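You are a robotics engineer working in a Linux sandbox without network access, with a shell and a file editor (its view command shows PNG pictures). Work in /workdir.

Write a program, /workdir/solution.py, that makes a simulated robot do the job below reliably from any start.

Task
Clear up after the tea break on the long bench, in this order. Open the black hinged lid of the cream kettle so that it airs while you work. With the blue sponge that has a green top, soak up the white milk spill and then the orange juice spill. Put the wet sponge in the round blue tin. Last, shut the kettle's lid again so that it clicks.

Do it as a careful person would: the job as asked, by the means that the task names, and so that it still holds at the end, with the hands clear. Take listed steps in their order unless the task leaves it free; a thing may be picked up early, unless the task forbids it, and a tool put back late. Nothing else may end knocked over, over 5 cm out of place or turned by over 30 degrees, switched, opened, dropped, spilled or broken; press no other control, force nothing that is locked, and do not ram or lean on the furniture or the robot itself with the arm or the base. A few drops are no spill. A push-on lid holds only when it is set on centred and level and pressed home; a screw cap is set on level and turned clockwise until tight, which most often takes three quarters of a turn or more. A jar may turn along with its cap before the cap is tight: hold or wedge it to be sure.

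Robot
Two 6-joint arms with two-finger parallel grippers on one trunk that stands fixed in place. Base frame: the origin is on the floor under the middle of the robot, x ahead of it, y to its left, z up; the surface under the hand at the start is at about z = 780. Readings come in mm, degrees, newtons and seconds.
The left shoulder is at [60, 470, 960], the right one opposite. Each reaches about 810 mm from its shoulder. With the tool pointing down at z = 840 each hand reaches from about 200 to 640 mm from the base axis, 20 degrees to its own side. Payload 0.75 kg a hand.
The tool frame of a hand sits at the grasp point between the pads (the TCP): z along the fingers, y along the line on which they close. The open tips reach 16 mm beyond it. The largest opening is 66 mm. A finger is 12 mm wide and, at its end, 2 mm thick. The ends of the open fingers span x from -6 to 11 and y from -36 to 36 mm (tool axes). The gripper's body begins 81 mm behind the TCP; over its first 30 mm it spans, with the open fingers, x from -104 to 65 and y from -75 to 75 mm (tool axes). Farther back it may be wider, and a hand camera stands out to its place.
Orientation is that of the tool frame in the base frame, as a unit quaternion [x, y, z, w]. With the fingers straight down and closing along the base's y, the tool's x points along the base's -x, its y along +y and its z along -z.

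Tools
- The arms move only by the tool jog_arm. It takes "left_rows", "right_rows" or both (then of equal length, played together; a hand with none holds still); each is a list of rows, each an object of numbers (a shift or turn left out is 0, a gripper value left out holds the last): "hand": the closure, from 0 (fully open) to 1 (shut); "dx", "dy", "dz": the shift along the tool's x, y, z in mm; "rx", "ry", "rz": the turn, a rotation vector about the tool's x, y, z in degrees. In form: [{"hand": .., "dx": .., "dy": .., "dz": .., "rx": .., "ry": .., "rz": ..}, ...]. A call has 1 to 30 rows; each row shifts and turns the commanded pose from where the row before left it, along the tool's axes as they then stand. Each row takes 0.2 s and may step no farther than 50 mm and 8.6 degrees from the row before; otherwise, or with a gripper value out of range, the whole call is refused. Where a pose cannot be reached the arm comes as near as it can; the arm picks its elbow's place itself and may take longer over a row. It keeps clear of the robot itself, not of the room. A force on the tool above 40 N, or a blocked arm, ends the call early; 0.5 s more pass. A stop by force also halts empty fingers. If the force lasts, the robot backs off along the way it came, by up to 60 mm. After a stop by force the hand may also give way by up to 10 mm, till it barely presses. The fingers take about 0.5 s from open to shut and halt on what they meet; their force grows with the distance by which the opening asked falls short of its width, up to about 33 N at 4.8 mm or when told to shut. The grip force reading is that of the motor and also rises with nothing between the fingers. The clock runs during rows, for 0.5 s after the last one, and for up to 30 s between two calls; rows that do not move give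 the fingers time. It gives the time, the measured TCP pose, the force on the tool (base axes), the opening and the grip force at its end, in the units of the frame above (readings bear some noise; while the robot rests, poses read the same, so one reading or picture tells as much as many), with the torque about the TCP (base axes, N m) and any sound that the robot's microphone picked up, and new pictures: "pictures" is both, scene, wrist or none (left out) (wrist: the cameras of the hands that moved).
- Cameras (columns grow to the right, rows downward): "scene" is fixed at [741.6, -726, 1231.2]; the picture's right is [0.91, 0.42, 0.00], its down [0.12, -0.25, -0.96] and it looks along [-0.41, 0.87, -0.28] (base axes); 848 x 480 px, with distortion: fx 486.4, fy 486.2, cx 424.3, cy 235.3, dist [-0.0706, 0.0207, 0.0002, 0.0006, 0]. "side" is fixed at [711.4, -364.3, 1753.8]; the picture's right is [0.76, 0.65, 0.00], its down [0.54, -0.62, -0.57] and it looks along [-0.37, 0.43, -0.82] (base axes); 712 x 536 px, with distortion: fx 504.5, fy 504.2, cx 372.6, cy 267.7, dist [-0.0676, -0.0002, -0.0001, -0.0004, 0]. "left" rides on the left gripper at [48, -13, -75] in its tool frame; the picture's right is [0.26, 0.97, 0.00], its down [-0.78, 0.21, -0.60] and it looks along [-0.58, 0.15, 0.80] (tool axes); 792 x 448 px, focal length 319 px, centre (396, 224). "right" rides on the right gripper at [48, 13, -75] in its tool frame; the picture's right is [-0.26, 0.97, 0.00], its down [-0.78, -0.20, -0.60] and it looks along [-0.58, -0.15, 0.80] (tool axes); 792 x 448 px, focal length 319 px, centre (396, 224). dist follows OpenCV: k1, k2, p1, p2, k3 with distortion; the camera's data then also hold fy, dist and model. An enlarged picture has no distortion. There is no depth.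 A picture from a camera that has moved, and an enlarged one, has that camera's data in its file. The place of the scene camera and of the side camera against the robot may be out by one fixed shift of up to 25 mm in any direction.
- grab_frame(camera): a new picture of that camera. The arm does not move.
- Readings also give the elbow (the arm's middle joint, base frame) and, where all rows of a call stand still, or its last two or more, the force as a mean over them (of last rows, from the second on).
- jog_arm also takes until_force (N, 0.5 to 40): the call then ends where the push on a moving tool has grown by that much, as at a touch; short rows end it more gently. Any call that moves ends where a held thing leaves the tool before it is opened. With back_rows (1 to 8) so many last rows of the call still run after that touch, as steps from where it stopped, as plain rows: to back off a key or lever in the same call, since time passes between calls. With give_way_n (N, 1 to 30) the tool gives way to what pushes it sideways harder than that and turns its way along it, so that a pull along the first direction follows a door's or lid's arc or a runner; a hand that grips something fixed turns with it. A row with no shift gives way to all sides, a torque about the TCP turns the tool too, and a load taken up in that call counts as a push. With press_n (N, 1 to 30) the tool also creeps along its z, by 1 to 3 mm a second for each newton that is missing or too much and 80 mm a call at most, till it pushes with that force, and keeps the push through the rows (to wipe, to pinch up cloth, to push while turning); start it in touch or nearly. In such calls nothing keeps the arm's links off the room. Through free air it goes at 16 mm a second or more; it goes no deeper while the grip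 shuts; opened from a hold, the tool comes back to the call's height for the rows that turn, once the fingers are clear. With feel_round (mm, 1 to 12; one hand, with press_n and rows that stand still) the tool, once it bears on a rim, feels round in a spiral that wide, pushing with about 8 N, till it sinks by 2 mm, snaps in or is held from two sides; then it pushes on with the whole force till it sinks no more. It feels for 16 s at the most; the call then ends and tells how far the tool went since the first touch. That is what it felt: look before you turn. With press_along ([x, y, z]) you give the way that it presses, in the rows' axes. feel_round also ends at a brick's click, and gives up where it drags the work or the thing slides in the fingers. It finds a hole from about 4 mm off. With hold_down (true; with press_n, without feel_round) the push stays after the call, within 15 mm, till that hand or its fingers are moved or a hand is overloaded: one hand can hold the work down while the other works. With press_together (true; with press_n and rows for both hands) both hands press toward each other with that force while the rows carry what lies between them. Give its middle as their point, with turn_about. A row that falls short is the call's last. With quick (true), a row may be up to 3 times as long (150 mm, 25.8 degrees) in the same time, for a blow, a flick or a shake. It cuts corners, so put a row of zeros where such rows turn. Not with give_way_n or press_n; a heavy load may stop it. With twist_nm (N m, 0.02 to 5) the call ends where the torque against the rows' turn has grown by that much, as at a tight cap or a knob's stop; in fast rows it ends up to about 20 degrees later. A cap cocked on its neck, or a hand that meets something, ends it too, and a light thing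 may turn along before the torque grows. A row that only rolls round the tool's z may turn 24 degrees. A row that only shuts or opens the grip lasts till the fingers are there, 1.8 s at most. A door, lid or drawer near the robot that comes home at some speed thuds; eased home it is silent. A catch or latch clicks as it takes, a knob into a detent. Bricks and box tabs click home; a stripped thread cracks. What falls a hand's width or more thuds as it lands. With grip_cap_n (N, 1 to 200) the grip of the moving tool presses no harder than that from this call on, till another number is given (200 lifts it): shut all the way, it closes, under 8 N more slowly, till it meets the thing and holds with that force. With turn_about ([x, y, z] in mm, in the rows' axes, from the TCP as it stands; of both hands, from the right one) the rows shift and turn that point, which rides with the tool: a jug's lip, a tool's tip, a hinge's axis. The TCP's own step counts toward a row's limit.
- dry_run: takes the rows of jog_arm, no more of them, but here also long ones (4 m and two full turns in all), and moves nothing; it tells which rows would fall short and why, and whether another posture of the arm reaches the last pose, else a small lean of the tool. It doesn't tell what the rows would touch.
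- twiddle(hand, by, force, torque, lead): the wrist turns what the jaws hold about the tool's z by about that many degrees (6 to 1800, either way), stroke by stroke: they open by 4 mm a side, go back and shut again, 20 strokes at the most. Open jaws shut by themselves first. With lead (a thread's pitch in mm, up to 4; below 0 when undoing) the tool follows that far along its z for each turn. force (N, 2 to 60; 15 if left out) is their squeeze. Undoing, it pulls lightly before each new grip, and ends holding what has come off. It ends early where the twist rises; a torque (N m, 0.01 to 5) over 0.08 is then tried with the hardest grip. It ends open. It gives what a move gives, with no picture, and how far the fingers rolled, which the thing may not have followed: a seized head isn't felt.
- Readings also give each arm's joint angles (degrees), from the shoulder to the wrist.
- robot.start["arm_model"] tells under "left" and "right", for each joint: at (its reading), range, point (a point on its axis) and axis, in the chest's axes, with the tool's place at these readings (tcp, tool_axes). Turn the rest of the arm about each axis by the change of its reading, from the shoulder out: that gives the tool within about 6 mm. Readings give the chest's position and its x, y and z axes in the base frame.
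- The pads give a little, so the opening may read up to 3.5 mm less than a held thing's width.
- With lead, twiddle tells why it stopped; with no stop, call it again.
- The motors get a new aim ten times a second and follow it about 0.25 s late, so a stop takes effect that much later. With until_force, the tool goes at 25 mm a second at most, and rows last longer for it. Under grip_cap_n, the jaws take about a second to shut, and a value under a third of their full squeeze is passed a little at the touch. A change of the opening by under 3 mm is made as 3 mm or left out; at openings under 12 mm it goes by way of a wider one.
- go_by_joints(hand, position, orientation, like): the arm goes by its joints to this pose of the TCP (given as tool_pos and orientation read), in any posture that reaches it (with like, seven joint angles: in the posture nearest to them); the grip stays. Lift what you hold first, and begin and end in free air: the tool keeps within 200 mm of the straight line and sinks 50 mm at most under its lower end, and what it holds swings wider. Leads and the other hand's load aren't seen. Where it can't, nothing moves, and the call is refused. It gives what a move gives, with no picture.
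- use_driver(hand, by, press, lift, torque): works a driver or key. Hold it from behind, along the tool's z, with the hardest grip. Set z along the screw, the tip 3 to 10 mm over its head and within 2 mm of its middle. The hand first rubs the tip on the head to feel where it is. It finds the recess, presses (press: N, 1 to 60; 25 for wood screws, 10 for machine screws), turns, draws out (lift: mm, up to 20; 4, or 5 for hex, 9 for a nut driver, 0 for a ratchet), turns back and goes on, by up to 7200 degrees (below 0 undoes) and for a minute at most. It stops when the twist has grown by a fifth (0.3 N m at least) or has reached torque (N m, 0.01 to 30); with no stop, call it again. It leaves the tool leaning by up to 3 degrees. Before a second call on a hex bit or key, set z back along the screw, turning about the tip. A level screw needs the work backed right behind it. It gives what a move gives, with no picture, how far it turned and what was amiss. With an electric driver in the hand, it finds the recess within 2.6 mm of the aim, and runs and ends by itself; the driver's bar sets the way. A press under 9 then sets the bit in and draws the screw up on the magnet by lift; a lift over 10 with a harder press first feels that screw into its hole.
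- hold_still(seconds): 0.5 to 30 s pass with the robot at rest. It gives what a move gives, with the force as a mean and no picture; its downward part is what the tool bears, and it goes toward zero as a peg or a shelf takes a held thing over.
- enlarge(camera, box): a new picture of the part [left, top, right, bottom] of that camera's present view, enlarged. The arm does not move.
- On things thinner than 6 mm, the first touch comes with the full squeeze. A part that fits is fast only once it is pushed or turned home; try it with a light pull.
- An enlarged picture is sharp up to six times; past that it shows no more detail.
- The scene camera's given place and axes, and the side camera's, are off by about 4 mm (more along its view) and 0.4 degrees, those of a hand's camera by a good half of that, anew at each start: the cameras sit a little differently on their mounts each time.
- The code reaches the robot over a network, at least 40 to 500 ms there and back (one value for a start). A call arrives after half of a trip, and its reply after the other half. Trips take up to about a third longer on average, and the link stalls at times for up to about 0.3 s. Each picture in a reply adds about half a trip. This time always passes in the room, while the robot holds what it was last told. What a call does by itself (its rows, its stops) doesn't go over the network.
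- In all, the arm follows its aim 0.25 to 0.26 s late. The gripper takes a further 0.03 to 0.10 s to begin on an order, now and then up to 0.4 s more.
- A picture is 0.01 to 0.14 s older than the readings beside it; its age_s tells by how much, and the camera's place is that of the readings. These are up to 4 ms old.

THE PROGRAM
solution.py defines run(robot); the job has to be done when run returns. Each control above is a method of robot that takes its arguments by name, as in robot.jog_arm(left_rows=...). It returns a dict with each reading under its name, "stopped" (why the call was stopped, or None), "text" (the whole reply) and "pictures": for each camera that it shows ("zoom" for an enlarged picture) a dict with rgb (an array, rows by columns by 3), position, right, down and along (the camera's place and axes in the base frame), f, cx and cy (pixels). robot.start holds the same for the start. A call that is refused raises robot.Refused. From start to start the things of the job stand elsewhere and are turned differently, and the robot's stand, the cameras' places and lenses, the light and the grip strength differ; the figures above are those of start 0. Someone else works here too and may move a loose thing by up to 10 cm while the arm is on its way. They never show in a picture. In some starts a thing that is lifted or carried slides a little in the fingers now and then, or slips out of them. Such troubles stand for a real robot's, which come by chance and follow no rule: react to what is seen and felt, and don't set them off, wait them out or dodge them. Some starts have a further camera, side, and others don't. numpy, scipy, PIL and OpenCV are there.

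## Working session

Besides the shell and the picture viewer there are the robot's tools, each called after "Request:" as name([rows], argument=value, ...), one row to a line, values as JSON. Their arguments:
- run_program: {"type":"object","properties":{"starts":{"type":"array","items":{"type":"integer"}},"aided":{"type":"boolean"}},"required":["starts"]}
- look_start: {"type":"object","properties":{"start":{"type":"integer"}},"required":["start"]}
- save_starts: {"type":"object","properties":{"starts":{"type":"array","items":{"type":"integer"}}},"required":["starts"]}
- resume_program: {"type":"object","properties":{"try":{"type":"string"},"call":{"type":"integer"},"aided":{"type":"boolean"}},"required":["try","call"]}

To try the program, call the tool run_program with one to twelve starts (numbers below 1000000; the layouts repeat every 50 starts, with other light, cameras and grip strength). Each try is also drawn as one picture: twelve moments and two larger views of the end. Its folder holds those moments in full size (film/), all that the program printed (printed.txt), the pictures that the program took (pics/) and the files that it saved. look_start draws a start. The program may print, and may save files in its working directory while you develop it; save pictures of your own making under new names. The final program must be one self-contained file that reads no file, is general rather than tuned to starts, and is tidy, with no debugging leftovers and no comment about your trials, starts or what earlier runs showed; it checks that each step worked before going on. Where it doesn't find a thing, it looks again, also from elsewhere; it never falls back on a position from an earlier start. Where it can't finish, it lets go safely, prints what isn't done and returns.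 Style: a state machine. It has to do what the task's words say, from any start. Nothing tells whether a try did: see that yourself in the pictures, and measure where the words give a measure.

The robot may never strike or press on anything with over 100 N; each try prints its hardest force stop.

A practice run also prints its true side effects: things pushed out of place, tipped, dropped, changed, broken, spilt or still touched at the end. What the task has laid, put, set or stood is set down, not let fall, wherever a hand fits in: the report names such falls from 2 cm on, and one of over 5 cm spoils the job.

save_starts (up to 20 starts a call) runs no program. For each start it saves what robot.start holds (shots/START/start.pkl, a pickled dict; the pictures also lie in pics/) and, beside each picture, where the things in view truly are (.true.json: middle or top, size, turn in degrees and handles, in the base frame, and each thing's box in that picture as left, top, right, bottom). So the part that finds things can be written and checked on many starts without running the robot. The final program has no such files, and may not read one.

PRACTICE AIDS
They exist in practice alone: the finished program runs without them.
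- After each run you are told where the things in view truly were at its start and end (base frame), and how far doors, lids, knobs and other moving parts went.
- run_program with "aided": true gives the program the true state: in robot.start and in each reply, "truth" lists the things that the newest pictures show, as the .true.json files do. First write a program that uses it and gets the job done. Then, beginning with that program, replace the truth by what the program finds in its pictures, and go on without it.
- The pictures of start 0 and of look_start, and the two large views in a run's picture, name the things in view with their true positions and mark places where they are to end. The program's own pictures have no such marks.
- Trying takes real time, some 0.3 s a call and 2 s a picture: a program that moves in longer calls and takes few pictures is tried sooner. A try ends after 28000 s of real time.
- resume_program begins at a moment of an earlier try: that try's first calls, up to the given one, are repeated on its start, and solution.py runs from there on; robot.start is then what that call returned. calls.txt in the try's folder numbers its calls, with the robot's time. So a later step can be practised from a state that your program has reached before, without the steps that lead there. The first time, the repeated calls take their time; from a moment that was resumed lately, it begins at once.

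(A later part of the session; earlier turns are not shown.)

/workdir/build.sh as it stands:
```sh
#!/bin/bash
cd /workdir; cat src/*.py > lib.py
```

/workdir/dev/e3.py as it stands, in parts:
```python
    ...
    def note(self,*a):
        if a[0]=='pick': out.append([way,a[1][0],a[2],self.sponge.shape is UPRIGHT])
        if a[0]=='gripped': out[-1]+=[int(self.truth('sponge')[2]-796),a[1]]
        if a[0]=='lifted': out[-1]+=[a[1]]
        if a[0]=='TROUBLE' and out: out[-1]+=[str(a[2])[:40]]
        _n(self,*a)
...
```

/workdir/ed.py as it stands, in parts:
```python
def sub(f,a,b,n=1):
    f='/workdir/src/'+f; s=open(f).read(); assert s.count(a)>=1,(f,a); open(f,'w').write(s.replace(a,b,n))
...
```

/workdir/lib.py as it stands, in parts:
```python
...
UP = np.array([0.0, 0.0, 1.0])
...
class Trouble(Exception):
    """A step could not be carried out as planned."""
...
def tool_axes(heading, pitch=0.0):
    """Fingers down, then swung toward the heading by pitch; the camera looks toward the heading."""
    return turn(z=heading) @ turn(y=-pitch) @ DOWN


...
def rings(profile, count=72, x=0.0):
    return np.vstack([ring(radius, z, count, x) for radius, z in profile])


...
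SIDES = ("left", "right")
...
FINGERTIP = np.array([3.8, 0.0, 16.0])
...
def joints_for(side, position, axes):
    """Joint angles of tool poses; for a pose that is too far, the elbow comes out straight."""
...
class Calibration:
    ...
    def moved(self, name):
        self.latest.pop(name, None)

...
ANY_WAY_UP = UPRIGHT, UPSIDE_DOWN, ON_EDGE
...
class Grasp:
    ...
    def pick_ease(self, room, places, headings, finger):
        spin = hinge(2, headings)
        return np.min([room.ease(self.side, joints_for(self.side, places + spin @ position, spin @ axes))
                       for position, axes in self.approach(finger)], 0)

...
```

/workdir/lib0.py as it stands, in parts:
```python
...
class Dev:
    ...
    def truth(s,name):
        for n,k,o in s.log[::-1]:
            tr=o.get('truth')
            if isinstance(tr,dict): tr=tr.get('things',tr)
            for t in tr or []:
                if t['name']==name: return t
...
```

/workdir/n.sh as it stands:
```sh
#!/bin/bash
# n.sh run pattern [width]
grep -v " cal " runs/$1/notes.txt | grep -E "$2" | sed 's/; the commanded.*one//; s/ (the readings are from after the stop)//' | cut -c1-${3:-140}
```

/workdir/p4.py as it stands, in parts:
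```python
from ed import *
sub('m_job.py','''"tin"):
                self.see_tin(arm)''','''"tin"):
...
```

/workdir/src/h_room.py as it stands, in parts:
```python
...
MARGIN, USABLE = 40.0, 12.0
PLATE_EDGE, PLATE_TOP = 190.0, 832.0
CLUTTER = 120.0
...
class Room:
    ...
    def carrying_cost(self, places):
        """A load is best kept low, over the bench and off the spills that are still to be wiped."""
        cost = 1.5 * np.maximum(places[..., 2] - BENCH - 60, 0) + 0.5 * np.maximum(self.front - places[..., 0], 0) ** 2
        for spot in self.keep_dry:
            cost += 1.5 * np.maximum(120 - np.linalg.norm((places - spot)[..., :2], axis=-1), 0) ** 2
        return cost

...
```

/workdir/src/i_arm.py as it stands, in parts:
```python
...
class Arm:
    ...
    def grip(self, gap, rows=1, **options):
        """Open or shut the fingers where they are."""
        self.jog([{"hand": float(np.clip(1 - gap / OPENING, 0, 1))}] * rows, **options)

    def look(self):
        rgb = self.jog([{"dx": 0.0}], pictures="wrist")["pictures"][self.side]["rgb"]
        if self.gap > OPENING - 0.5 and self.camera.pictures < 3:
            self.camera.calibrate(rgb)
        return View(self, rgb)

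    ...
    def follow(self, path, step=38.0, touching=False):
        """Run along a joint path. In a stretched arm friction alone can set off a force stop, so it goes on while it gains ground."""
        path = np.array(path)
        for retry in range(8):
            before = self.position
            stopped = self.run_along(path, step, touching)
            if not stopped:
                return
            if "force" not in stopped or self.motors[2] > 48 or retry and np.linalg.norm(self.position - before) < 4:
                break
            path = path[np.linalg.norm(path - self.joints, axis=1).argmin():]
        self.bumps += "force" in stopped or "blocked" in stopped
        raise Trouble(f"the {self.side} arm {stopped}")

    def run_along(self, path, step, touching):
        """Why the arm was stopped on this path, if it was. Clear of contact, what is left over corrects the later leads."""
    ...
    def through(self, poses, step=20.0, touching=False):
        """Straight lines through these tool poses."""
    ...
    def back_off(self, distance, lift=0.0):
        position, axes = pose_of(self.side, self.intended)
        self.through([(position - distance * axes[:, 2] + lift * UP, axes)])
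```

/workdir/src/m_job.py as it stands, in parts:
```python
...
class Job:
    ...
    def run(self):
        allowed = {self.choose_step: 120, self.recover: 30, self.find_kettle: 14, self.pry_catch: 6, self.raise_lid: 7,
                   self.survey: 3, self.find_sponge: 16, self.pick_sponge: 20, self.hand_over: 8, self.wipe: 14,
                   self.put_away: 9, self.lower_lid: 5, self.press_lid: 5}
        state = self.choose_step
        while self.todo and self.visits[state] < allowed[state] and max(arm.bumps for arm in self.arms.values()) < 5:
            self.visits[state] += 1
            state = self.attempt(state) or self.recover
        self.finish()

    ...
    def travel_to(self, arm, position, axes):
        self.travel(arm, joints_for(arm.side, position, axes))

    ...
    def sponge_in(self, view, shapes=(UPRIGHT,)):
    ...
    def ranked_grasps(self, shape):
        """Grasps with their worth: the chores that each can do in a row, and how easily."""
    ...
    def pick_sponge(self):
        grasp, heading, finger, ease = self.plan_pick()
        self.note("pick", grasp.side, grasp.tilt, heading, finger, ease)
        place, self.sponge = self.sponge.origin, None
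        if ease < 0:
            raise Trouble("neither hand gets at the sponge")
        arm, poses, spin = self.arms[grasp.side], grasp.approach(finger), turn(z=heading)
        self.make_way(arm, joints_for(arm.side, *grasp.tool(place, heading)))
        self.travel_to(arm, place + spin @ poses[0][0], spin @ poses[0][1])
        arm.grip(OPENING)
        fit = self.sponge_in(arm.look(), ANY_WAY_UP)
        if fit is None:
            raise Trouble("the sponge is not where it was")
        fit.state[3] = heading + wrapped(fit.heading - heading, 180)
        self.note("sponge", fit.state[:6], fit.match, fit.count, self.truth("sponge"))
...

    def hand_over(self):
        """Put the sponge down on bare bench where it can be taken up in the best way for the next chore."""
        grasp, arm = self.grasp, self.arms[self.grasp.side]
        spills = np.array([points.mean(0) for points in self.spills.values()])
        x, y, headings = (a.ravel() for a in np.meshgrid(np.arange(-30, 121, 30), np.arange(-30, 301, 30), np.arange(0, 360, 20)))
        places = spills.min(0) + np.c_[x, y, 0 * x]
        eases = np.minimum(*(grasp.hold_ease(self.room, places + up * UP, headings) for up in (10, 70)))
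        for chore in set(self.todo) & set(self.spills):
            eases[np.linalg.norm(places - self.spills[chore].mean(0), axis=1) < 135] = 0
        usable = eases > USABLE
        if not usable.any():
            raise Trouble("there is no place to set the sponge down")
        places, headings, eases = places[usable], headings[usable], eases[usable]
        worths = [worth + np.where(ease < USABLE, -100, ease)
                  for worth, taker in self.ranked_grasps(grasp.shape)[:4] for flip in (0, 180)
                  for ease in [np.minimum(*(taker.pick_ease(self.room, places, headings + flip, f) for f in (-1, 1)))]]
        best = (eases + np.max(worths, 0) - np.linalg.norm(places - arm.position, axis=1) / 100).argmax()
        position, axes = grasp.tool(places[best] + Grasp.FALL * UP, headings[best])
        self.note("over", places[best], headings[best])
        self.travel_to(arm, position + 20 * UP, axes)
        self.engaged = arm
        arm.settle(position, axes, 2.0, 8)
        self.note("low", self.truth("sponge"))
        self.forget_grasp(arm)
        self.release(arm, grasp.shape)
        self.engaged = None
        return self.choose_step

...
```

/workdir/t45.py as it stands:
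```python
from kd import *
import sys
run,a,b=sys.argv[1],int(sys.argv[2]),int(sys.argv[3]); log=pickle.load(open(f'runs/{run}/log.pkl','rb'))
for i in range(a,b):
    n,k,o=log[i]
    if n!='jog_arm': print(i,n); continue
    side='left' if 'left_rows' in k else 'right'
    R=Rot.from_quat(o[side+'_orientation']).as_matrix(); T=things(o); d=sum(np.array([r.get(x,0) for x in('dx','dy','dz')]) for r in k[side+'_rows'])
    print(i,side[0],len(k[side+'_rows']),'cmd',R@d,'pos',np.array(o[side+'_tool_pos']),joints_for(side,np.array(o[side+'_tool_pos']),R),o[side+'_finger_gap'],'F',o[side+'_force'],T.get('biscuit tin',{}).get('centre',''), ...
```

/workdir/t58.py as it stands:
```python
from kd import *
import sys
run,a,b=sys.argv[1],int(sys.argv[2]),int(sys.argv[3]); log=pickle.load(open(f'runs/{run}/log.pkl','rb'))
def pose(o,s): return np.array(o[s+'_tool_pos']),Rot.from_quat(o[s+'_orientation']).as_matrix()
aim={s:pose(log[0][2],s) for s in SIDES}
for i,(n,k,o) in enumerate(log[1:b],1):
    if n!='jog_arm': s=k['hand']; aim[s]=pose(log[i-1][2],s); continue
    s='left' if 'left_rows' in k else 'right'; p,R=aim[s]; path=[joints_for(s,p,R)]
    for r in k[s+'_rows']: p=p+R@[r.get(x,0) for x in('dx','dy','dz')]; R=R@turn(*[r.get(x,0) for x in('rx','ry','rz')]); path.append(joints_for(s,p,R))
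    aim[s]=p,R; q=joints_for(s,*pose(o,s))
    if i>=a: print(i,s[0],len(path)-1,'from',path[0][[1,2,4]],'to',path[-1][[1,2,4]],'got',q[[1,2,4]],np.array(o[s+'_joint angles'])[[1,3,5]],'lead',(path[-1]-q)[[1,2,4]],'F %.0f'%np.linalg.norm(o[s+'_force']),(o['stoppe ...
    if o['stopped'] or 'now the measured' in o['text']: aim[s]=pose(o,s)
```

View /workdir/v/a.png

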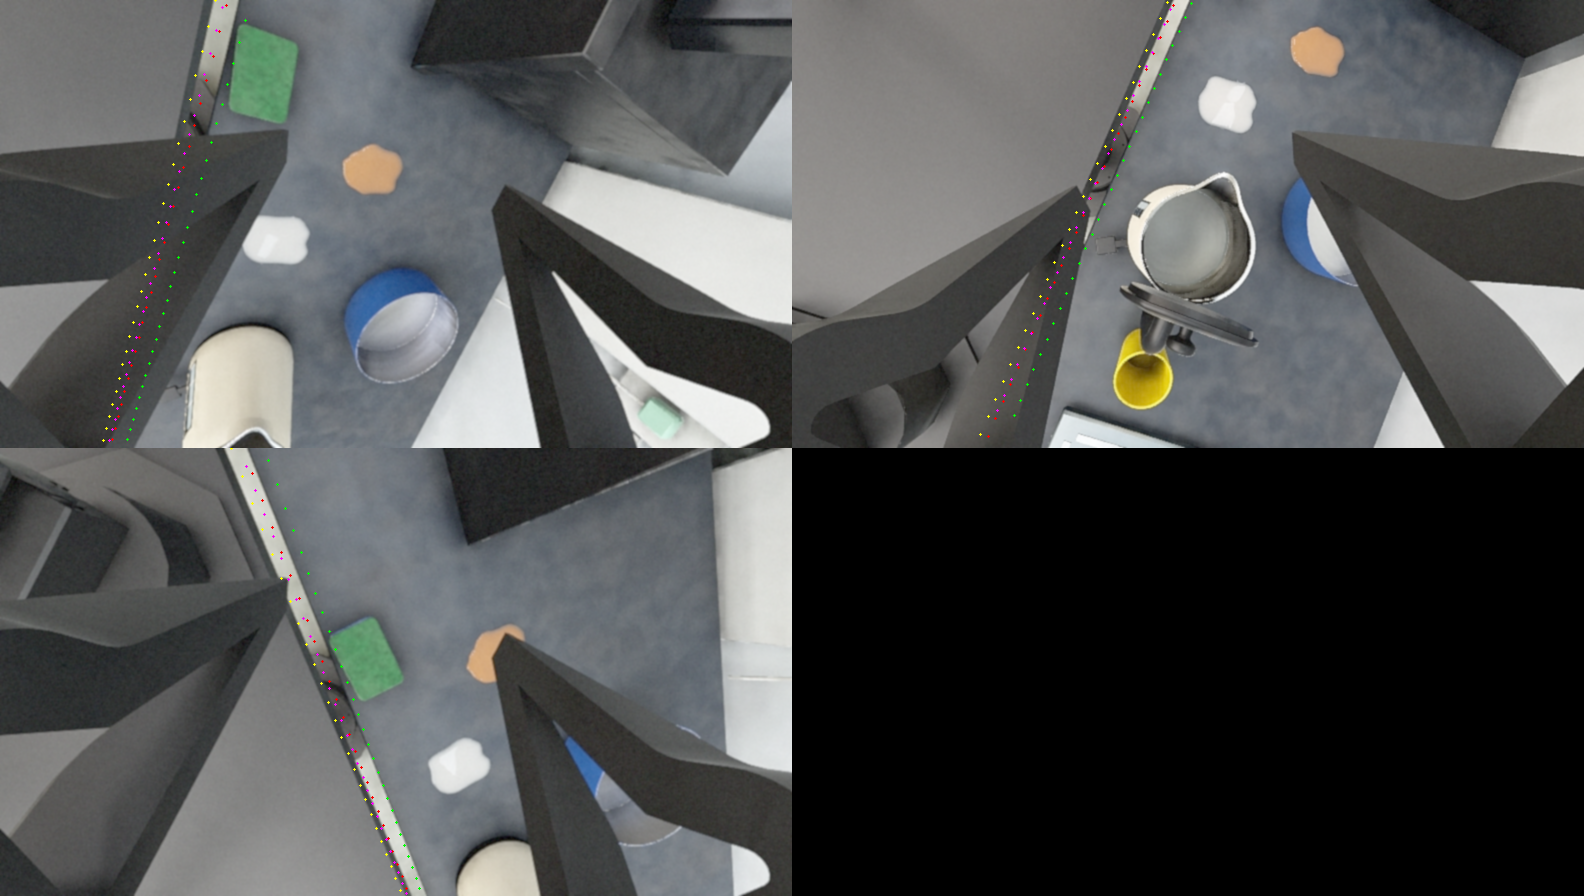

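```bash
cd /workdir; cat t9.py | head -30; cat src/f_sponge.py; sed -n 1,193p src/d_fit.py
```

```text
from kd import *
import time,sys
from multiprocessing import Pool
class A:
    def __init__(s,side): s.side=side; s.joints=np.array([0.,-20,85,0,115,0]); s.gap=66; s.load=(); s.bumps=0
    def balls(s): return arm_balls(s.side,s.joints,66)
def one(s):
    d,T=load(s); room=Room({k:A(k) for k in SIDES}); room.kettle=np.array(ktruth(T)); room.kettle[6]=82; K=room.kettle[:3]
    room.tin=np.r_[T['biscuit tin']['centre'][:2],780.]; room.cabinet=K[:2]+[93,545]
    r=f'{s} K{K[:2].astype(int)} T{room.tin[:2].astype(int)}'
    for side in SIDES:
        r+=f' |{side[0]} '
        for tl in Grasp.TILTS:
            g=Grasp(side,UPRIGHT,tl); w=[g.wipe_plan(room,K+o+ring(46,0,20))[0]>USABLE for o in((0,230,0),(105,380,0))]
            e=g.tin_plan(room)[0]
            r+='m'*int(w[0])+'j'*int(w[1])+(str(int(e)) if e>-3 else '.')+' '
    return r
print('\n'.join(Pool(2).map(one,range(40))))


# ---------------------------------------------------------------- the sponge

def blobs(mask, least):
    """The pixels (u, v) of each connected patch, largest first."""
    count, labels, stats, _ = cv2.connectedComponentsWithStats(mask.astype(np.uint8))
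    order = 1 + np.argsort(-stats[1:, cv2.CC_STAT_AREA])
    return [np.argwhere(labels == i)[:, ::-1].astype(float) for i in order if stats[i, cv2.CC_STAT_AREA] >= least]


def slab(low, high):
    """A layer of the sponge, between these heights."""
    edge = np.vstack([arc(8, 0, 45, 6) @ turn(z=45 + 90 * i).T + [39.25 * x, 24.15 * y, 0]
                      for i, (x, y) in enumerate(((1, 1), (-1, 1), (-1, -1), (1, -1)))])
    return np.vstack([edge * [0.979, 0.969, 1] + high * UP, edge + (high - 1.5) * UP, edge + max(low, 1.5) * UP])


class Sponge:
    """The sponge lying on one of its faces: long side along x, known by the outline of its upper layer."""
    PERIOD, SHEEN = 180.0, 0.27

    def __init__(self, body, layer, polarity, colours):
        self.body, self.layer, self.polarity, self.colours = body, layer, polarity, colours
        self.size = np.r_[np.ptp(body, axis=0)[:2], body[:, 2].max()]

    @staticmethod
    def posed(points, moving, angle):
        return points

    def edges(self, fit):
        parts = [(*fit.outline(self.layer, 3.0), self.polarity, False)]
        if self is UPRIGHT:
            points, normals = fit.outline(self.body, 4.0)
            low = points[:, 2] < self.size[2] - 12
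            parts.append((points[low], normals[low], BLUE_EDGE, False))
        return joined(parts)

    def mask(self, view):
        return np.any([getattr(view, name) for name in self.colours], 0) & ~view.hidden

    def search(self, view):
        """Fits on the patches of this face's colours."""
        colour = cv2.morphologyEx(self.mask(view).astype(np.uint8), cv2.MORPH_CLOSE, np.ones((5, 5)))
        fits = []
        for patch in blobs(cv2.morphologyEx(colour, cv2.MORPH_OPEN, np.ones((3, 3))), 150)[:4]:
            points = view.on_level(patch, BENCH + self.size[2] - 4)
            (x, y), sides, angle = cv2.minAreaRect(points[:, :2].astype(np.float32))
            if 22 < min(sides) and max(sides) < 190 and on_bench(np.array([x, y])):
                headings = (angle, angle + 90, angle + 45, angle - 45)
                fits.append(best_fit(view, self, np.vstack([scattered([x, y, BENCH, h, 0, 0, 0], 3, 0.7) for h in headings])))
        return fits


UPRIGHT = Sponge(slab(0, 32), slab(25, 32), GREEN_EDGE, ["green"])
UPSIDE_DOWN = Sponge(slab(0, 32), slab(7, 32), BLUE_EDGE, ["foam"])
ON_EDGE = Sponge(*[(slab(0, 32) - 16 * UP) @ turn(x=90).T + 32.15 * UP] * 2, SPONGE_EDGE, ["green", "foam"])
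ANY_WAY_UP = UPRIGHT, UPSIDE_DOWN, ON_EDGE


# ---------------------------------------------------------------- fitting known shapes to edges

BLUE_EDGE, GREEN_EDGE, SPONGE_EDGE = unit(np.array([[-1.0, 0.0, 1.0], [-0.5, 1.0, -0.5], [-1.0, 0.6, 0.4]]))


class Fit:
    """A shape's place as one view shows it: x, y, z of its foot, heading, the view's tilt (2), a joint angle."""

    def __init__(self, view, shape, state):
        self.view, self.shape, self.state = view, shape, np.array(state, float)
        self.match, self.count, self.information = 0.0, 0, None

    origin = property(lambda self: self.state[:3])
    heading = property(lambda self: self.state[3])
    error = property(lambda self: np.array([self.state[4], self.state[5], 0.0]))
    angle = property(lambda self: self.state[6])

    def world(self, points):
        return points @ turn(z=self.heading).T + self.origin

    def pixels(self, points):
        return self.view.pixels(self.world(points), self.error)

    def eye(self):
        return (self.view.eye(self.error) - self.origin) @ turn(z=self.heading)

    def reading(self, position, axes):
        """What the arm will read when the tool stands at this pose in the shape's frame."""
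        return self.world(position), turn(*-self.error) @ turn(z=self.heading) @ axes

    def fingertip(self):
        tip = self.view.position + turn(*self.error) @ self.view.axes @ FINGERTIP
        return (tip - self.origin) @ turn(z=self.heading)

    def outline(self, points, spacing=5.0):
        """Points along the silhouette of a convex cloud, with their outward normals in the picture."""
        uv = self.pixels(points)
        corners = cv2.convexHull(uv.astype(np.float32), returnPoints=False)[:, 0]
        corners = np.r_[corners, corners[0]]
        travel = np.r_[0, np.cumsum(np.linalg.norm(np.diff(uv[corners], axis=0), axis=1))]
        marks = np.linspace(0, travel[-1], int(np.clip(travel[-1] / spacing, 16, 200)), endpoint=False)
        index = np.minimum(np.searchsorted(travel, marks, side="right"), len(corners) - 1)
        a, b = corners[index - 1], corners[index]
        share = (marks - travel[index - 1]) / (travel[index] - travel[index - 1] + 1e-9)
        normals = unit((uv[b] - uv[a])[:, ::-1] * [1, -1])
        return points[a] + share[:, None] * (points[b] - points[a]), normals

    def curve(self, points, outward):
        """Normals in the picture of a closed curve, on the side of the given offsets."""
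        uv = self.pixels(points)
        normals = unit((np.roll(uv, -1, 0) - np.roll(uv, 1, 0))[:, ::-1] * [1, -1])
        return normals * np.sign(((self.pixels(points + outward) - uv) * normals).sum(1))[:, None]

    def edges(self, reach):
        """The shape's edges in view, each with the offset and strength of the picture's edge next to it."""
        points, normals, polarity, moving = self.shape.edges(self)
        uv = self.pixels(self.shape.posed(points, moving, self.angle))
        keep = self.view.shows(uv)
        keep[0] = True
        points, normals, polarity, moving, uv = (a[keep] for a in (points, normals, polarity, moving, uv))
        offsets = np.arange(-reach - 1, reach + 1.01, 0.5)
        probes = uv[:, None] + offsets[:, None] * normals[:, None]
        sideways = 1.5 * normals[:, None, ::-1] * [1, -1]
        tone = sum(cv2.remap(self.view.tone, (probes + k * sideways).astype(np.float32), None, cv2.INTER_LINEAR,
                             borderMode=cv2.BORDER_REPLICATE) for k in (-1, 0, 1)) / 3
        drop = (tone[:, :-4] - tone[:, 4:]) / 2
        signed = (drop * polarity[:, None]).sum(-1) + self.shape.SHEEN * np.abs(drop.mean(-1))
        strength = np.where(polarity.any(1)[:, None], signed, np.linalg.norm(drop, axis=-1))
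        strength = np.maximum(strength, 0) * self.view.shows(probes[:, 2:-2])
        offsets = offsets[2:-2]
        peak = (strength >= np.roll(strength, 1, 1)) & (strength >= np.roll(strength, -1, 1))
        peak[:, [0, -1]] = False
        merit = peak * strength / (strength + 0.12) * np.exp(-(offsets / reach) ** 2)
        best, rows = np.clip(merit.argmax(1), 1, len(offsets) - 2), np.arange(len(uv))
        before, top, after = (strength[rows, best + k] for k in (-1, 0, 1))
        found = offsets[best] + 0.25 * np.clip((after - before) / np.maximum(2 * top - before - after, 1e-6), -1, 1)
        weight = np.clip((top * (merit.max(1) > 0) - 0.025) / 0.06, 0, 1)
        return points, moving, normals, uv + found[:, None] * normals, found, weight

    def refine(self, reaches=(24, 18, 12, 8, 5, 3, 3), angle_spread=0.01):
        prior = np.array([*self.state[:2], BENCH, self.heading, 0, 0, self.angle])
        spread = np.array([100, 100, 6, 100, 4, 4, angle_spread])
        for reach in reaches:
            points, moving, normals, targets, found, weight = self.edges(reach)
            if weight.sum() < 15:
                return self
            scale = 0.3 + reach / 5

            def misses(state):
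                uv = Fit(self.view, self.shape, state).pixels(self.shape.posed(points, moving, state[6]))
                return ((uv - targets) * normals).sum(1) / scale

            for _ in range(3):
                miss = misses(self.state)
                slopes = np.stack([(misses(self.state + 0.01 * step) - miss) / 0.01 for step in np.eye(7)], 1)
                trust = 0.4 * weight / (1 + miss ** 2) ** 1.5
                self.information = slopes.T @ (slopes * trust[:, None]) + np.diag(spread ** -2.0)
                self.state -= np.linalg.solve(self.information, slopes.T @ (trust * miss) + (self.state - prior) / spread ** 2)
        return self.rate()

    def rate(self, reach=3, width=1.3):
        *_, found, weight = self.edges(reach)
        self.count = len(found)
        self.match = (weight * np.exp(-(found / width) ** 2 / 2)).sum() / (len(found) + 10)
        return self


def joined(parts):
    """Edge lists (points, normals, polarity, moving) as one."""
    return (np.vstack([p[0] for p in parts]), np.vstack([p[1] for p in parts]),
            np.vstack([np.tile(p[2], (len(p[0]), 1)) for p in parts]),
            np.concatenate([np.full(len(p[0]), p[3]) for p in parts]))


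def best_fit(view, shape, states, angle_spread=0.01):
    """The best of the fits that begin at these states."""
    fits = [Fit(view, shape, state).refine((28, 18, 11, 7, 4)) for state in states]
    return max(fits, key=lambda fit: fit.match).refine((8, 5, 3, 3), angle_spread)


def scattered(state, count, scale=1.0):
    """A state and others near it."""
    noise = RANDOM.normal(size=(count, 7)) * [4, 4, 3, 3, 2.5, 2.5, 0] * scale
    noise[0] = 0
    return np.asarray(state, float) + noise


class Calibration:
    """Estimates by how much each joint stands off its reading, from all sightings of things that stood still."""
    OFFSET_SPREAD = np.array([1.0, 1.0, 1.2, 2.5, 2.5, 2.5])
    FIT_SPREAD = np.array([2.0, 2.0, 1.5, 1.3, 0.6, 0.6])

    def __init__(self, arms):
        self.arms = arms
        self.sightings, self.places, self.latest = [], [], {}

    def moved(self, name):
        self.latest.pop(name, None)

    def has_seen(self, arm, name):
        return (self.latest.get(name), SIDES.index(arm.side)) in [sighting[:2] for sighting in self.sightings]

    @staticmethod
    def restated(state, pose, new_pose):
        """A fit's state, had the hand stood at the new pose."""
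        fitted = turn(*state[4:6]) @ pose[1]
        yaw = turn_vector(new_pose[1] @ fitted.T)[2]
        spin = turn(z=yaw)
        return np.r_[new_pose[0] + spin @ (state[:3] - pose[0]), state[3] + yaw,
                     turn_vector(spin @ fitted @ new_pose[1].T)[:2]]

    def add(self, name, fit):
        """Take in a fit, then restate it and its view with the better offsets.
        Where no likely offsets reconcile it with the thing's earlier sightings, the thing has been moved."""
        view = fit.view
        spread = 9 * np.linalg.inv(fit.information)[:6, :6] + np.diag(self.FIT_SPREAD ** 2)
        sighting = (SIDES.index(view.arm.side), view.motors, (view.position, view.axes), fit.state.copy(),
                    fit.shape.PERIOD, np.linalg.inv(np.linalg.cholesky(spread)))
        index = len(self.places)
        solution = self.solved((index, *sighting), [fit.state[[0, 1, 3]]])
        if name in self.latest:
            unmoved = self.solved((self.latest[name], *sighting), [])
            if globals().get("REC"): REC[0].job.note("cal", name, view.arm.side[0], unmoved.cost - solution.cost, fit.origin[:2] - self.places[self.latest[name]][:2])
            if unmoved.cost < solution.cost + 8:
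                index, solution = self.latest[name], unmoved
        self.latest[name] = index
        self.sightings.append((index, *sighting))
        self.places = list(solution.x[12:].reshape(-1, 3))
        for side, offsets in zip(SIDES, solution.x[:12].reshape(2, 6)):
            self.arms[side].offsets = offsets
        pose = view.position, view.axes
        view.refresh()
        fit.state[:6] = self.restated(fit.state, pose, (view.position, view.axes))

    def standing(self):
        """Place and heading of each thing that has been seen since it last moved."""
        return {name: np.insert(self.places[index], 2, BENCH) for name, index in self.latest.items()}

    def solved(self, sighting, new_places):
        def misses(values):
            offsets, places = values[:12].reshape(2, 6), values[12:].reshape(-1, 3)
            rows = [(offsets / self.OFFSET_SPREAD).ravel()]
            for index, arm, motors, pose, state, period, weights in (*self.sightings, sighting):
                x, y, heading = places[index]
                miss = self.restated(state, pose, pose_of(SIDES[arm], motors + offsets[arm])) - [x, y, BENCH, heading, 0, 0]
                miss[3] = wrapped(miss[3], period)
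                rows.append(weights @ miss)
            return np.concatenate(rows)

        start = np.concatenate([self.arms[side].offsets for side in SIDES] + self.places + new_places)
        return least_squares(misses, start, loss="soft_l1", f_scale=1.5, max_nfev=8)
```

```bash
cd /workdir; ls dev; cat mk.sh; cat $(ls -t dev/d*.py | head -3); cat runs/040_start157/notes.txt | head -40; sed -n 36,48p runs/040_start157/calls.txt | cut -c1-200
```

```text
d1.py
d2.py
e1.py
e2.py
e3.py
e4.py
e5.py
rec.py
#!/bin/bash
cd /workdir; ./build.sh
if [ -n "$1" ]; then cat src/*.py dev/rec.py dev/$1.py > solution.py; else cat src/*.py > solution.py; fi
python -m py_compile solution.py
def run(robot):
    r=REC[0]=Rec(robot); r.job=Job(r)
    try: r.job.run()
    finally: r.save()
def run(robot):
    r=REC[0]=Rec(robot)
    try:
        job=Job(r)
        job.find_kettle(); job.pry_catch()
        R,L=job.arms['right'],job.arms['left']
        fit=job.take_knob([3]); R.look(); a0=3; out=[]
        for a in (15,45,70,77,84,90):
            R.through([fit.reading(*Kettle.knob_pose(b)) for b in np.linspace(a0,a,6)],12,True); R.look(); a0=a
            out.append((a,r.T['kettle lid']['now']))
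            if r.T['kettle lid']['now']>80: break
        job.note(out); R.grip(45); R.back_off(40); R.look(); job.room.kettle[6]=80
        K=job.room.kettle[:3]
        R.grip(66)
        job.travel(R,K+[-70,130,370],tool_axes(30,-15)); R.look()
        job.travel(R,K+[-20,200,330],tool_axes(60,-15)); R.look()
        job.travel(R,K+[60,110,370],tool_axes(0,-15)); R.look()
        job.travel(L,np.array([280,330,1130.]),tool_axes(-30,-15)); L.look()
        job.travel(L,np.array([260,230,1060.]),tool_axes(0,-15)); L.look()
        job.travel(L,np.array([300,470,1150.]),tool_axes(0,0))
        job.lower_lid(); job.press_lid()
    except Trouble as e: job.note('TROUBLE',e)
    finally: r.save()
[4] 13s cal kettle r 0.16 [-1.8 1.6] | lid -0.00 [0 0 0] 0
[6] 17s cal kettle r 0.43 [-1.1 -1.5] 
[8] 22s tip [43.3 1.7 186.3] 
[11] 31s levered 6 4.70 | lid 4.30 [0 -2 0] 1
[14] 35s drawn [54.9 3.2 207.7] 2.29 0.78 | lid 2.90 [0 -1 0] 1
[21] 50s cal kettle r 0.00 [0.5 0.2] 
[24] 58s knob 23.10 | lid 2.90 [1 0 0] 0
[26] 60s trial 0.82 0.62 | lid 16.10 [0 0 0] 0
[27] 66s swung | lid 79.70 [0 -1 0] 0
[32] 76s tinfit [574.8 -4.4 777.2 4.7 3.9 -0.3] 0.88 138 | lid 81.90 [0 -1 0] 0
[32] 76s stock l {juice: [91, 397]} T [250 159] S [-86 446] C None 
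[32] 76s corner [75 554 0] 
[35] 85s cal kettle r 1.60 [6.7 3.2] 
[35] 85s tinfit [570.1 -23.4 781.3 10.8 0.4 0.6] 0.81 49 
[35] 85s stock r {juice: [90, 396], milk: [-6, 235]} T [249 158] S [-87 445] C [74 552] 
[37] 91s tinfit [200 -650 780 0 0 0] 0.00 0 
[37] 91s cal sponge l 0.23 [10.6 -8.3] 
[37] 91s stock l {juice: [90, 392], milk: [-6, 235]} T [246 152] S [-82 442] C [77 548] 
[37] 91s corner [87 552 0] 
[39] 96s tinfit [575.1 -22.9 780.7 -29.3 0.4 0.3] 0.78 130 
[39] 96s cal tin r 0.45 [-1.6 -17.4] 
[39] 96s pick left 40 98.81 -1 -8.95 
[39] 96s TROUBLE pick_sponge neither hand gets at the sponge [246 297 796] 
[40] 104s cal sponge l 0.02 [10.1 -16.5] 
[40] 104s pick left 40 97.90 -1 -7.00 
[40] 104s TROUBLE pick_sponge neither hand gets at the sponge [246 297 796] 
[41] 113s cal sponge l 0.00 [8.7 -17.7] 
[41] 113s pick left 40 97.99 -1 -8.41 
[41] 113s TROUBLE pick_sponge neither hand gets at the sponge [246 297 796] 
[42] 121s cal sponge l 0.00 [7.7 -14.7] 
[42] 121s pick left 40 97.97 -1 -9.60 
[42] 121s TROUBLE pick_sponge neither hand gets at the sponge [246 297 796] 
[43] 130s cal sponge l 0.01 [8.9 -14.9] 
[43] 130s pick left 40 98.12 -1 -8.43 
[43] 130s TROUBLE pick_sponge neither hand gets at the sponge [246 297 796] 
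[44] 138s cal sponge l 0.01 [8.7 -13.1] 
[44] 138s pick left 40 98.19 -1 -8.56 
[44] 138s TROUBLE pick_sponge neither hand gets at the sponge [246 297 796] 
[45] 146s cal sponge l 0.00 [8.2 -13.8] 
[45] 146s pick left 40 98.28 -1 -9.09 
36 89.8 s jog_arm
37 90.8 s jog_arm
38 94.8 s jog_arm
39 95.8 s jog_arm
40 104.5 s jog_arm
41 112.8 s jog_arm
42 121.4 s jog_arm
43 129.8 s jog_arm
44 138.2 s jog_arm
45 146.1 s jog_arm
46 154.5 s jog_arm
47 162.1 s jog_arm
48 171.1 s jog_arm
```

```bash
cd /workdir; cat ed.py; cat > p5.py <<'E'
from ed import *
sub('m_job.py','''self.survey: 3, self.find_sponge: 16, self.pick_sponge: 20, self.hand_over: 8, self.wipe: 14,
                   self.put_away: 9, self.lower_lid: 5, self.press_lid: 5}''','''self.survey: 3, self.find_sponge: 16, self.pick_sponge: 20, self.drag_sponge: 4, self.hand_over: 8,
                   self.wipe: 14, self.put_away: 9, self.lower_lid: 5, self.press_lid: 5}''')
sub('m_job.py','''        place, self.sponge = self.sponge.origin, None
        if ease < 0:
            raise Trouble("neither hand gets at the sponge")
        arm, poses''','''        if ease < 3:
            return self.drag_sponge
        place, self.sponge = self.sponge.origin, None
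        arm, poses''')
sub('m_job.py','''        worths = [worth + np.where(ease < USABLE, -100, ease)
                  for worth, taker in self.ranked_grasps(grasp.shape)[:4] for flip in (0, 180)
                  for ease in [np.minimum(*(taker.pick_ease(self.room, places, headings + flip, f) for f in (-1, 1)))]]
        best = (eases + np.max(worths, 0) - np.linalg.norm(places - arm.position, axis=1) / 100).argmax()
''','''        best = (eases + self.pick_worth(grasp.shape, places, headings) - np.linalg.norm(places - arm.position, axis=1) / 100).argmax()
''')
sub('m_job.py','''    def hand_over(self):
''','''    def pick_worth(self, shape, places, headings):
        """How well the sponge could be taken up for the next chores, if it lay in each of these ways."""
        worths = []
        for (worth, grasp), flip in product(self.ranked_grasps(shape)[:8], (0, 180)):
            ease = np.min([grasp.pick_ease(self.room, places, headings + flip, finger) for finger in (-1, 1)], 0)
            worths.append(worth + ease - 100 * (ease < USABLE))
        return np.max(worths, 0)

    def drag_sponge(self):
        """Where the fingers have no room round the sponge, they press on its top and draw it onto open bench."""
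        fit, self.sponge = self.sponge, None
        gap, top = fit.shape.size[1] / 2, fit.shape.size[2]
        shifts = rings([(45, 0), (80, 0)], 12)
        places = fit.origin + shifts
        worths = (self.pick_worth(fit.shape, places, np.full(len(places), fit.heading))
                  - self.room.carrying_cost(places) / 20 - np.linalg.norm(shifts, axis=1) / 10)
        options = []
        for side, swing, pitch in product(SIDES, range(0, 360, 90), (0, 20, -20, 35)):
            axes = tool_axes(fit.heading + swing, pitch)
            way = fit.origin + (top - 10) * UP - axes @ FINGERTIP + np.array([0 * shifts + 70 * UP, 0 * shifts, shifts])
            ease = self.room.ease(side, joints_for(side, way, axes), gap).min(0)
            merit = worths + ease - 20 * np.maximum(USABLE - ease, 0)
            best = merit.argmax()
            options.append((merit[best], ease[best], self.arms[side], way[:, best], axes))
        _, ease, arm, (above, pressed, drawn), axes = max(options, key=lambda option: option[0])
        self.note("drag", arm.side, ease, drawn - pressed, axes[:, 2], self.truth("sponge"))
        if ease < 0:
            raise Trouble("neither hand gets at the sponge")
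        self.travel_to(arm, above, axes)
        seen = self.sponge_in(arm.look(), ANY_WAY_UP)
        if seen is None or np.linalg.norm(seen.origin - fit.origin) > 25:
            raise Trouble("the sponge is not where it was")
        self.calibration.moved("sponge")
        self.sponge, self.engaged = None, arm
        arm.grip(gap)
        shift = seen.origin - fit.origin
        arm.through([(position + shift, axes) for position in (pressed, drawn)], 8, touching=True)
        arm.look(); self.note("dragged", arm.position - drawn - shift, self.truth("sponge"))
        arm.back_off(0, 70)
        self.room.sponge, self.engaged = seen.origin + drawn - pressed, None
        return self.find_sponge

    def hand_over(self):
''')
sub('h_room.py','PLATE_EDGE, PLATE_TOP = 190.0, 832.0','PLATE_EDGE, PLATE_TOP = 185.0, 832.0')
# friction stops
sub('i_arm.py','''        path = np.array(path)
        for retry in range(8):
            before = self.position
            stopped = self.run_along(path, step, touching)
            if not stopped:
                return
            if "force" not in stopped or self.motors[2] > 48 or retry and np.linalg.norm(self.position - before) < 4:
                break
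            path = path[np.linalg.norm(path - self.joints, axis=1).argmin():]
        self.bumps += "force" in stopped or "blocked" in stopped
''','''        path = np.array(path)
        for retry in range(8):
            before = self.motors
            stopped = self.run_along(path, step, touching)
            if not stopped:
                return
            stretched = "force" in stopped and self.motors[2] < 48
            if not stretched or retry and np.abs(self.motors - before).max() < 0.5:
                break
            path = path[np.linalg.norm(path - self.joints, axis=1).argmin():]
        self.bumps += 0.5 if stretched else "force" in stopped or "blocked" in stopped
''')
E
PYTHONPATH=. python p5.py; ./mk.sh d2; ./n.sh 040_start137 'low|TROUBLE|opened|risen|drawn off|tin ' 220; python t45.py 040_start137 96 125
```

```text
def sub(f,a,b,n=1):
    f='/workdir/src/'+f; s=open(f).read(); assert s.count(a)>=1,(f,a); open(f,'w').write(s.replace(a,b,n))
def between(f,a,b,new):
    f='/workdir/src/'+f; s=open(f).read(); i=s.index(a); j=s.index(b,i); open(f,'w').write(s[:i]+new+s[j:])
[79] 227s tin [527.2 -92.5 780 ] [530 -92 822] 11.00 [-49.9 62.7 32.5 1.8 54.5 1.7] 
[87] 252s low 10.74 [524.1 -96 780 ] miss [-0.6 -0.1 2.5] aim [-16.9 29.1 53.7] [-25 29 55] 
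[88] 254s opened [505 -57 800] 
[90] 258s TROUBLE put_away the left arm stopped in row 5 (left hand): the force on the tool passed its limit at 40 N [504 -57 800] 
[94] 263s TROUBLE recover the left arm stopped in row 4 (left hand): the force on the tool passed its limit at 40 N [504 -57 800] 
[108] 305s lowered | lid 5.40 [0 0 0] 1
96 l 21 cmd [-206.1  343.7  368.8] pos [ 268.2  464.8 1186.4] [  3.4 -21.7  87.3  -5.7 117.3  -6. ] 65.5 F [-8.9, -1.3, -15.1] [528.0, -92.0, 822.0] [504.0, -57.0, 800.0] 
97 r 1 cmd [0. 0. 0.] pos [ 418.1 -384.1 1093. ] [-12.2  10.7  90.5  56.6 106.8  -6.5] 66.0 F [-0.8, -0.5, -0.2] [528.0, -92.0, 822.0] [504.0, -57.0, 800.0] 
98 r 13 cmd [ 17.5 139.2 114.7] pos [ 295.6 -280.4 1227.7] [ 19.4 -20.2  85.1  30.3  93.9 108.8] 66.0 F [0.6, -2.5, -8.5] [528.0, -92.0, 822.0] [504.0, -57.0, 800.0] 
99 r 1 cmd [0. 0. 0.] pos [ 295.6 -280.3 1228.2] [ 19.5 -20.2  85.   30.1  93.9 108.9] 66.0 F [1.1, -1.4, -7.5] [528.0, -92.0, 822.0] [504.0, -57.0, 800.0] 
100 r 7 cmd [  13.4  -48.5 -181.6] pos [ 331.5 -396.2 1085.9] [-21.3 -10.1 118.1  58.3 100.1  64.1] 66.0 F [3.2, 1.4, 6.3] [528.0, -92.0, 822.0] [504.0, -57.0, 800.0] 
101 r 1 cmd [0. 0. 0.] pos [ 331.4 -396.3 1085.6] [-21.3 -10.1 118.2  58.3 100.2  64.1] 66.0 F [2.6, 2.0, 4.4] [528.0, -92.0, 822.0] [504.0, -57.0, 800.0] 
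102 r 1 cmd [0. 0. 0.] pos [ 331.3 -396.2 1085.4] [-21.3 -10.1 118.3  58.4 100.1  64.1] 66.0 F [2.4, 0.1, 4.7] [528.0, -92.0, 822.0] [504.0, -57.0, 800.0] 
103 r 4 cmd [ -4.   38.4 -10. ] pos [ 328.3 -360.4 1071.3] [-14.7 -12.3 123.2  60.7  92.6  65.1] 66.0 F [12.7, -5.3, 2.3] [528.0, -92.0, 822.0] [504.0, -57.0, 800.0] 
104 r 1 cmd [ 4.2 -0.3 -8.3] pos [ 329.9 -359.2 1069.3] [-14.5 -12.1 123.4  61.1  92.   64.8] 66.0 F [1.7, -2.7, 7.5] [528.0, -92.0, 822.0] [504.0, -57.0, 800.0] 
105 r 1 cmd [0. 0. 0.] pos [ 330.2 -358.8 1068.4] [-14.3 -11.9 123.4  61.1  91.9  64.8] 66.0 F [1.0, -1.3, 5.7] [528.0, -92.0, 822.0] [504.0, -57.0, 800.0] 
106 r 4 cmd [ -1.5  26.9 -11.6] pos [ 329.2 -332.4 1055.8] [ -8.9 -11.8 126.   63.1  86.7  64.7] 66.0 F [4.8, -2.6, 6.5] [528.0, -92.0, 822.0] [504.0, -57.0, 800.0] 
107 r 2 cmd [0. 0. 0.] pos [ 329.1 -331.7 1055.3] [ -8.8 -11.8 126.2  63.3  86.5  64.5] 23.0 F [5.8, -2.9, 5.7] [528.0, -92.0, 822.0] [504.0, -57.0, 800.0] 
108 r 16 cmd [  0.8  77.3 -83.9] pos [ 329.1 -237.4 1017.3] [ 35.6  -6.1 106.3   9.9  71.  123.3] 23.0 F [-13.2, -11.1, -4.0] [528.0, -92.0, 822.0] [504.0, -57.0, 800.0] 
109 r 1 cmd [0. 0. 0.] pos [ 330.4 -235.5 1019.3] [ 35.9  -6.  105.7   9.5  71.  123.8] 45.1 F [-7.6, -6.2, -3.2] [528.0, -92.0, 822.0] [504.0, -57.0, 800.0] 
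110 r 4 cmd [ -1.2 -13.2  55.4] pos [ 328.6 -245.5 1063.9] [ 34.6  -8.6 100.    9.4  78.8 123.6] 45.1 F [-1.9, 0.7, -10.0] [528.0, -92.0, 822.0] [504.0, -57.0, 800.0] 
111 r 4 cmd [ 1.5 11.7 -5.4] pos [ 329.3 -237.8 1070.1] [ 41.   -2.4  91.   -0.4  89.  131. ] 45.1 F [-10.7, -9.8, -9.5] [528.0, -92.0, 822.0] [504.0, -57.0, 800.0] 
112 r 1 cmd [0. 0. 0.] pos [ 329.4 -237.9 1070.4] [ 41.   -2.4  90.9  -0.5  89.1 131. ] 45.1 F [-10.0, -9.4, -9.4] [528.0, -92.0, 822.0] [504.0, -57.0, 800.0] 
113 r 2 cmd [  0.5   0.8 -25.4] pos [ 329.8 -235.4 1050.5] [ 40.6  -1.9  94.2   0.7  85.5 130.5] 45.1 F [1.3, 2.7, 6.9] [528.0, -92.0, 822.0] [504.0, -57.0, 800.0] 
114 r 1 cmd [0. 0. 0.] pos [ 330.3 -235.9 1049.8] [ 40.3  -1.9  94.3   1.   85.4 130.3] 45.1 F [1.6, 2.3, 7.2] [528.0, -92.0, 822.0] [504.0, -57.0, 800.0] 
115 r 1 cmd [0. 0. 0.] pos [ 329.9 -236.  1048.6] [ 40.3  -1.8  94.4   1.1  85.4 130.4] 0.0 F [-2.2, -1.6, 2.1] [528.0, -92.0, 822.0] [504.0, -57.0, 800.0] 
116 r 5 cmd [ -0.7   1.9 -25.9] pos [ 330.  -233.2 1025. ] [ 40.9  -1.2  98.2   0.6  80.9 130.3] 0.0 F [5.8, 4.2, 13.3] [528.0, -92.0, 822.0] [504.0, -57.0, 800.0] 
117 r 1 cmd [ 0.   0.1 -3. ] pos [ 329.9 -232.5 1023.6] [ 40.9  -1.1  98.4   0.9  80.5 130.3] 0.0 F [2.4, 3.8, 14.1] [528.0, -92.0, 822.0] [504.0, -57.0, 800.0] 
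118 r 1 cmd [ 0.   0.1 -3. ] pos [ 330.  -232.3 1022.4] [ 40.9  -1.2  98.7   0.8  80.  130.3] 0.0 F [5.4, 4.2, 20.4] [528.0, -92.0, 822.0] [504.0, -57.0, 800.0] 
119 r 7 cmd [ 0.2  0.5 76.9] pos [ 328.2 -234.  1087.3] [ 41.1  -1.8  87.    0.5  92.5 130.9] 0.0 F [-7.3, -7.5, -10.9] [528.0, -92.0, 822.0] [504.0, -57.0, 800.0] 
120 l 15 cmd [-5.5  9.1 -0.4] pos [ 269.7  465.7 1189.7] [  2.5 -20.9  85.8  -4.4 118.3  -7. ] 65.5 F [-9.5, -2.1, -15.4] [528.0, -92.0, 822.0] [504.0, -57.0, 800.0] 
121 r 14 cmd [ 120.3 -138.3  119.3] pos [ 291.3 -472.4 1190.6] [ -1.2 -20.3  85.    0.8 113.1  -0.6] 0.0 F [-0.2, 0.7, -10.7] [528.0, -92.0, 822.0] [504.0, -57.0, 800.0] Traceback (most recent call last):
  File "/workdir/t45.py", line 5, in <module>
    n,k,o=log[i]
          ~~~^^^
IndexError: list index out of range
```

Request:
run_program(starts=[157], aided=true)

```text
start 157: the program ran to its end; ended at 332 s after 119 calls; force stops 0; side effects: none; picture: runs/041_start157/film.png
truly, at the start (base frame, mm): kettle lid middle [331.0, -153.0, 979.0], turned to -0.0 degrees (shut 0.0, open 82.0); sponge middle [246.0, 297.0, 796.0]; biscuit tin middle [575.0, -21.0, 822.0], turned 125.0 degrees; kettle middle [330.0, -181.0, 878.0], turned -90.0 degrees; kettle switch middle [233.0, -205.0, 802.0], turned to -0.0 degrees (shut 0.0, open 14.0); yellow pot middle [350.0, -340.0, 830.0], turned -180.0 degrees
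truly, at the end (base frame, mm): kettle lid middle [330.0, -154.0, 979.0], turned to -0.0 degrees (shut 0.0, open 82.0); sponge middle [570.0, -18.0, 800.0]; biscuit tin middle [575.0, -21.0, 822.0], turned 125.0 degrees; yellow pot middle [350.0, -340.0, 830.0], turned -180.0 degrees; old television middle [622.0, 740.0, 1272.0], turned -90.0 degrees
truly, parts that move: kettle lid turns from 0 (shut) to 82 (open) degrees: -0 at the start, -0 to 82 on the way, -0 at the end; kettle switch turns from 0 (shut) to 14 (open) degrees: -0 at the start, -0 to -0 on the way, 0 at the end
All done.
```

```bash
cd /workdir; ./n.sh 041_start157 'pick|drag|TROUBLE|grip|lifted|sponge \[|down|residue|low|over' 200
```

```text
[40] 95s pick left 30 99.03 -1 -4.38 
[40] 95s drag left 40.00 [69.3 40 0 ] [0 0 -1] [246 297 796] 
[45] 119s dragged [1.1 -5.4 2.8] [312 331 796] 
[49] 126s pick left -35 277.63 1 40.00 
[52] 137s sponge [305.2 334.5 780 277.7 0.1 -0.3] 0.91 177 [314 333 796] 
[55] 143s sponge [305.2 334.7 778.9 277.7 0.3 0.6] 0.90 256 [314 333 796] 
[56] 148s down [-0.9 1.2 -0.1] 
[57] 150s gripped 53.80 [-1.7 7.5 -3.1] 
[59] 153s lifted 53.60 
[66] 183s residue 0 0 53.60 [-1 -4.4 -1 ] 
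[73] 204s residue 0 0 53.60 [-3.5 3.6 -3.7] 
[82] 230s low 22.99 [562.5 -16.1 780 ] miss [-1.2 0.2 -2.3] aim [2.1 -1.7 36.7] [-4 2 39] 
[105] 298s lowered | lid 5.80 [0 -1 0] 1
```

```bash
cd /workdir; python t45.py 040_start137 84 96; python t58.py 040_start137 87 95
```

```text
84 l 1 cmd [-5.1 -1.2 -0.3] pos [518.5 -53.9 957.2] [-47.7  54.3  29.9  -4.4  59.2  -3.3] 52.6 F [4.0, -6.3, 3.4] [530.0, -92.0, 822.0] [515.0, -74.0, 948.0] 
85 l 11 cmd [-12.9  14.2 -91.4] pos [510.5 -44.4 865.3] [-47.4  60.8  31.6  -5.4  60.   -2.7] 52.6 F [8.6, -9.6, 5.7] [530.0, -92.0, 822.0] [506.0, -63.0, 853.0] 
86 l 2 cmd [ 0.3 -6.  -5.5] pos [512.  -46.9 857.5] [-47.7  62.1  30.6  -4.6  59.3  -3.6] 52.6 F [-22.7, 25.9, 0.6] [530.0, -92.0, 822.0] [508.0, -65.0, 845.0] 
87 l 2 cmd [ -5.9   5.9 -17.8] pos [508.9 -44.8 848.4] [-47.7  62.5  31.1  -4.8  59.7  -3. ] 52.6 F [1.9, -1.0, 4.1] [530.0, -92.0, 822.0] [505.0, -63.0, 835.0] 
88 l 2 cmd [0. 0. 0.] pos [509.3 -43.6 846.4] [-47.6  62.5  31.5  -4.7  59.5  -3.4] 65.5 F [7.3, -6.9, 5.7] [529.0, -92.0, 822.0] [505.0, -57.0, 800.0] 
89 l 7 cmd [ 5.6 -7.1 52.5] pos [512.9 -48.  867.4] [-47.7  62.7  27.5  -4.6  61.7  -3. ] 65.5 F [-21.7, 23.1, -2.6] [528.0, -92.0, 822.0] [504.0, -57.0, 800.0] STOP
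90 l 5 cmd [-3.4 -5.4 27.5] pos [511.8 -49.1 870.9] [-47.7  61.3  29.9  -5.2  60.   -2.8] 65.5 F [-23.6, 24.8, -1.1] [528.0, -92.0, 822.0] [504.0, -57.0, 800.0] STOP
91 l 1 cmd [0. 0. 0.] pos [511.8 -49.  871. ] [-47.7  61.3  29.9  -5.   60.1  -3. ] 65.5 F [-13.8, 16.4, -0.7] [528.0, -92.0, 822.0] [504.0, -57.0, 800.0] 
92 l 5 cmd [-8.6  9.1 57.4] pos [510.7 -48.3 879.2] [-47.7  59.1  33.   -5.3  58.3  -2.8] 65.5 F [-11.0, 11.2, 2.6] [528.0, -92.0, 822.0] [504.0, -57.0, 800.0] STOP
93 l 4 cmd [-7.6  8.2 49. ] pos [508.  -45.2 890.2] [-47.7  57.1  34.6  -5.3  58.8  -2.8] 65.5 F [-24.6, 26.6, -3.3] [528.0, -92.0, 822.0] [504.0, -57.0, 800.0] STOP
94 l 4 cmd [-4.7  5.5 37.8] pos [505.  -43.7 890.6] [-47.6  55.7  37.3  -5.9  57.6  -2.4] 65.5 F [-24.7, 26.1, -2.2] [528.0, -92.0, 822.0] [504.0, -57.0, 800.0] STOP
95 l 21 cmd [  6.8 510.7 225.6] pos [500.7 -32.4 901.5] [-47.3  51.8  42.5  -5.6  57.   -1.8] 65.5 F [-17.1, 19.3, -0.7] [528.0, -92.0, 822.0] [504.0, -57.0, 800.0] STOP
87 l 2 from [61.6 30.4 58.8] to [62.4 31.6 59.6] got [62.5 31.1 59.7] [62.7 30.8 59.9] lead [-0.1  0.4 -0.1] F 5  
88 l 2 from [62.4 31.6 59.6] to [62.4 31.6 59.6] got [62.5 31.5 59.5] [62.8 30.9 59.9] lead [-0.1  0.1  0.1] F 12  
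89 l 7 from [62.4 31.6 59.6] to [58.5 30.7 59.6] got [62.7 27.5 61.7] [62.9 27.1 62. ] lead [-4.2  3.2 -2.1] F 32 stopped in row 7 
90 l 5 from [62.7 27.5 61.7] to [58.5 31.6 59. ] got [61.3 29.9 60. ] [61.5 29.4 60.3] lead [-2.8  1.7 -1. ] F 34 stopped in row 5 
91 l 1 from [61.3 29.9 60. ] to [61.3 29.9 60. ] got [61.3 29.9 60.1] [61.5 29.5 60.3] lead [-0.   0.1 -0.1] F 21  
92 l 5 from [61.3 29.9 60. ] to [50.4 41.2 56.6] got [59.1 33.  58.3] [59.4 32.4 58.7] lead [-8.6  8.2 -1.8] F 16 stopped in row 4 
93 l 4 from [59.1 33.  58.3] to [50.4 41.2 56.6] got [57.1 34.6 58.8] [57.3 34.4 58.9] lead [-6.7  6.6 -2.2] F 36 stopped in row 4 
94 l 4 from [57.1 34.6 58.8] to [50.4 41.2 56.6] got [55.7 37.3 57.6] [55.9 37.  57.7] lead [-5.3  3.9 -1. ] F 36 stopped in row 4 
```

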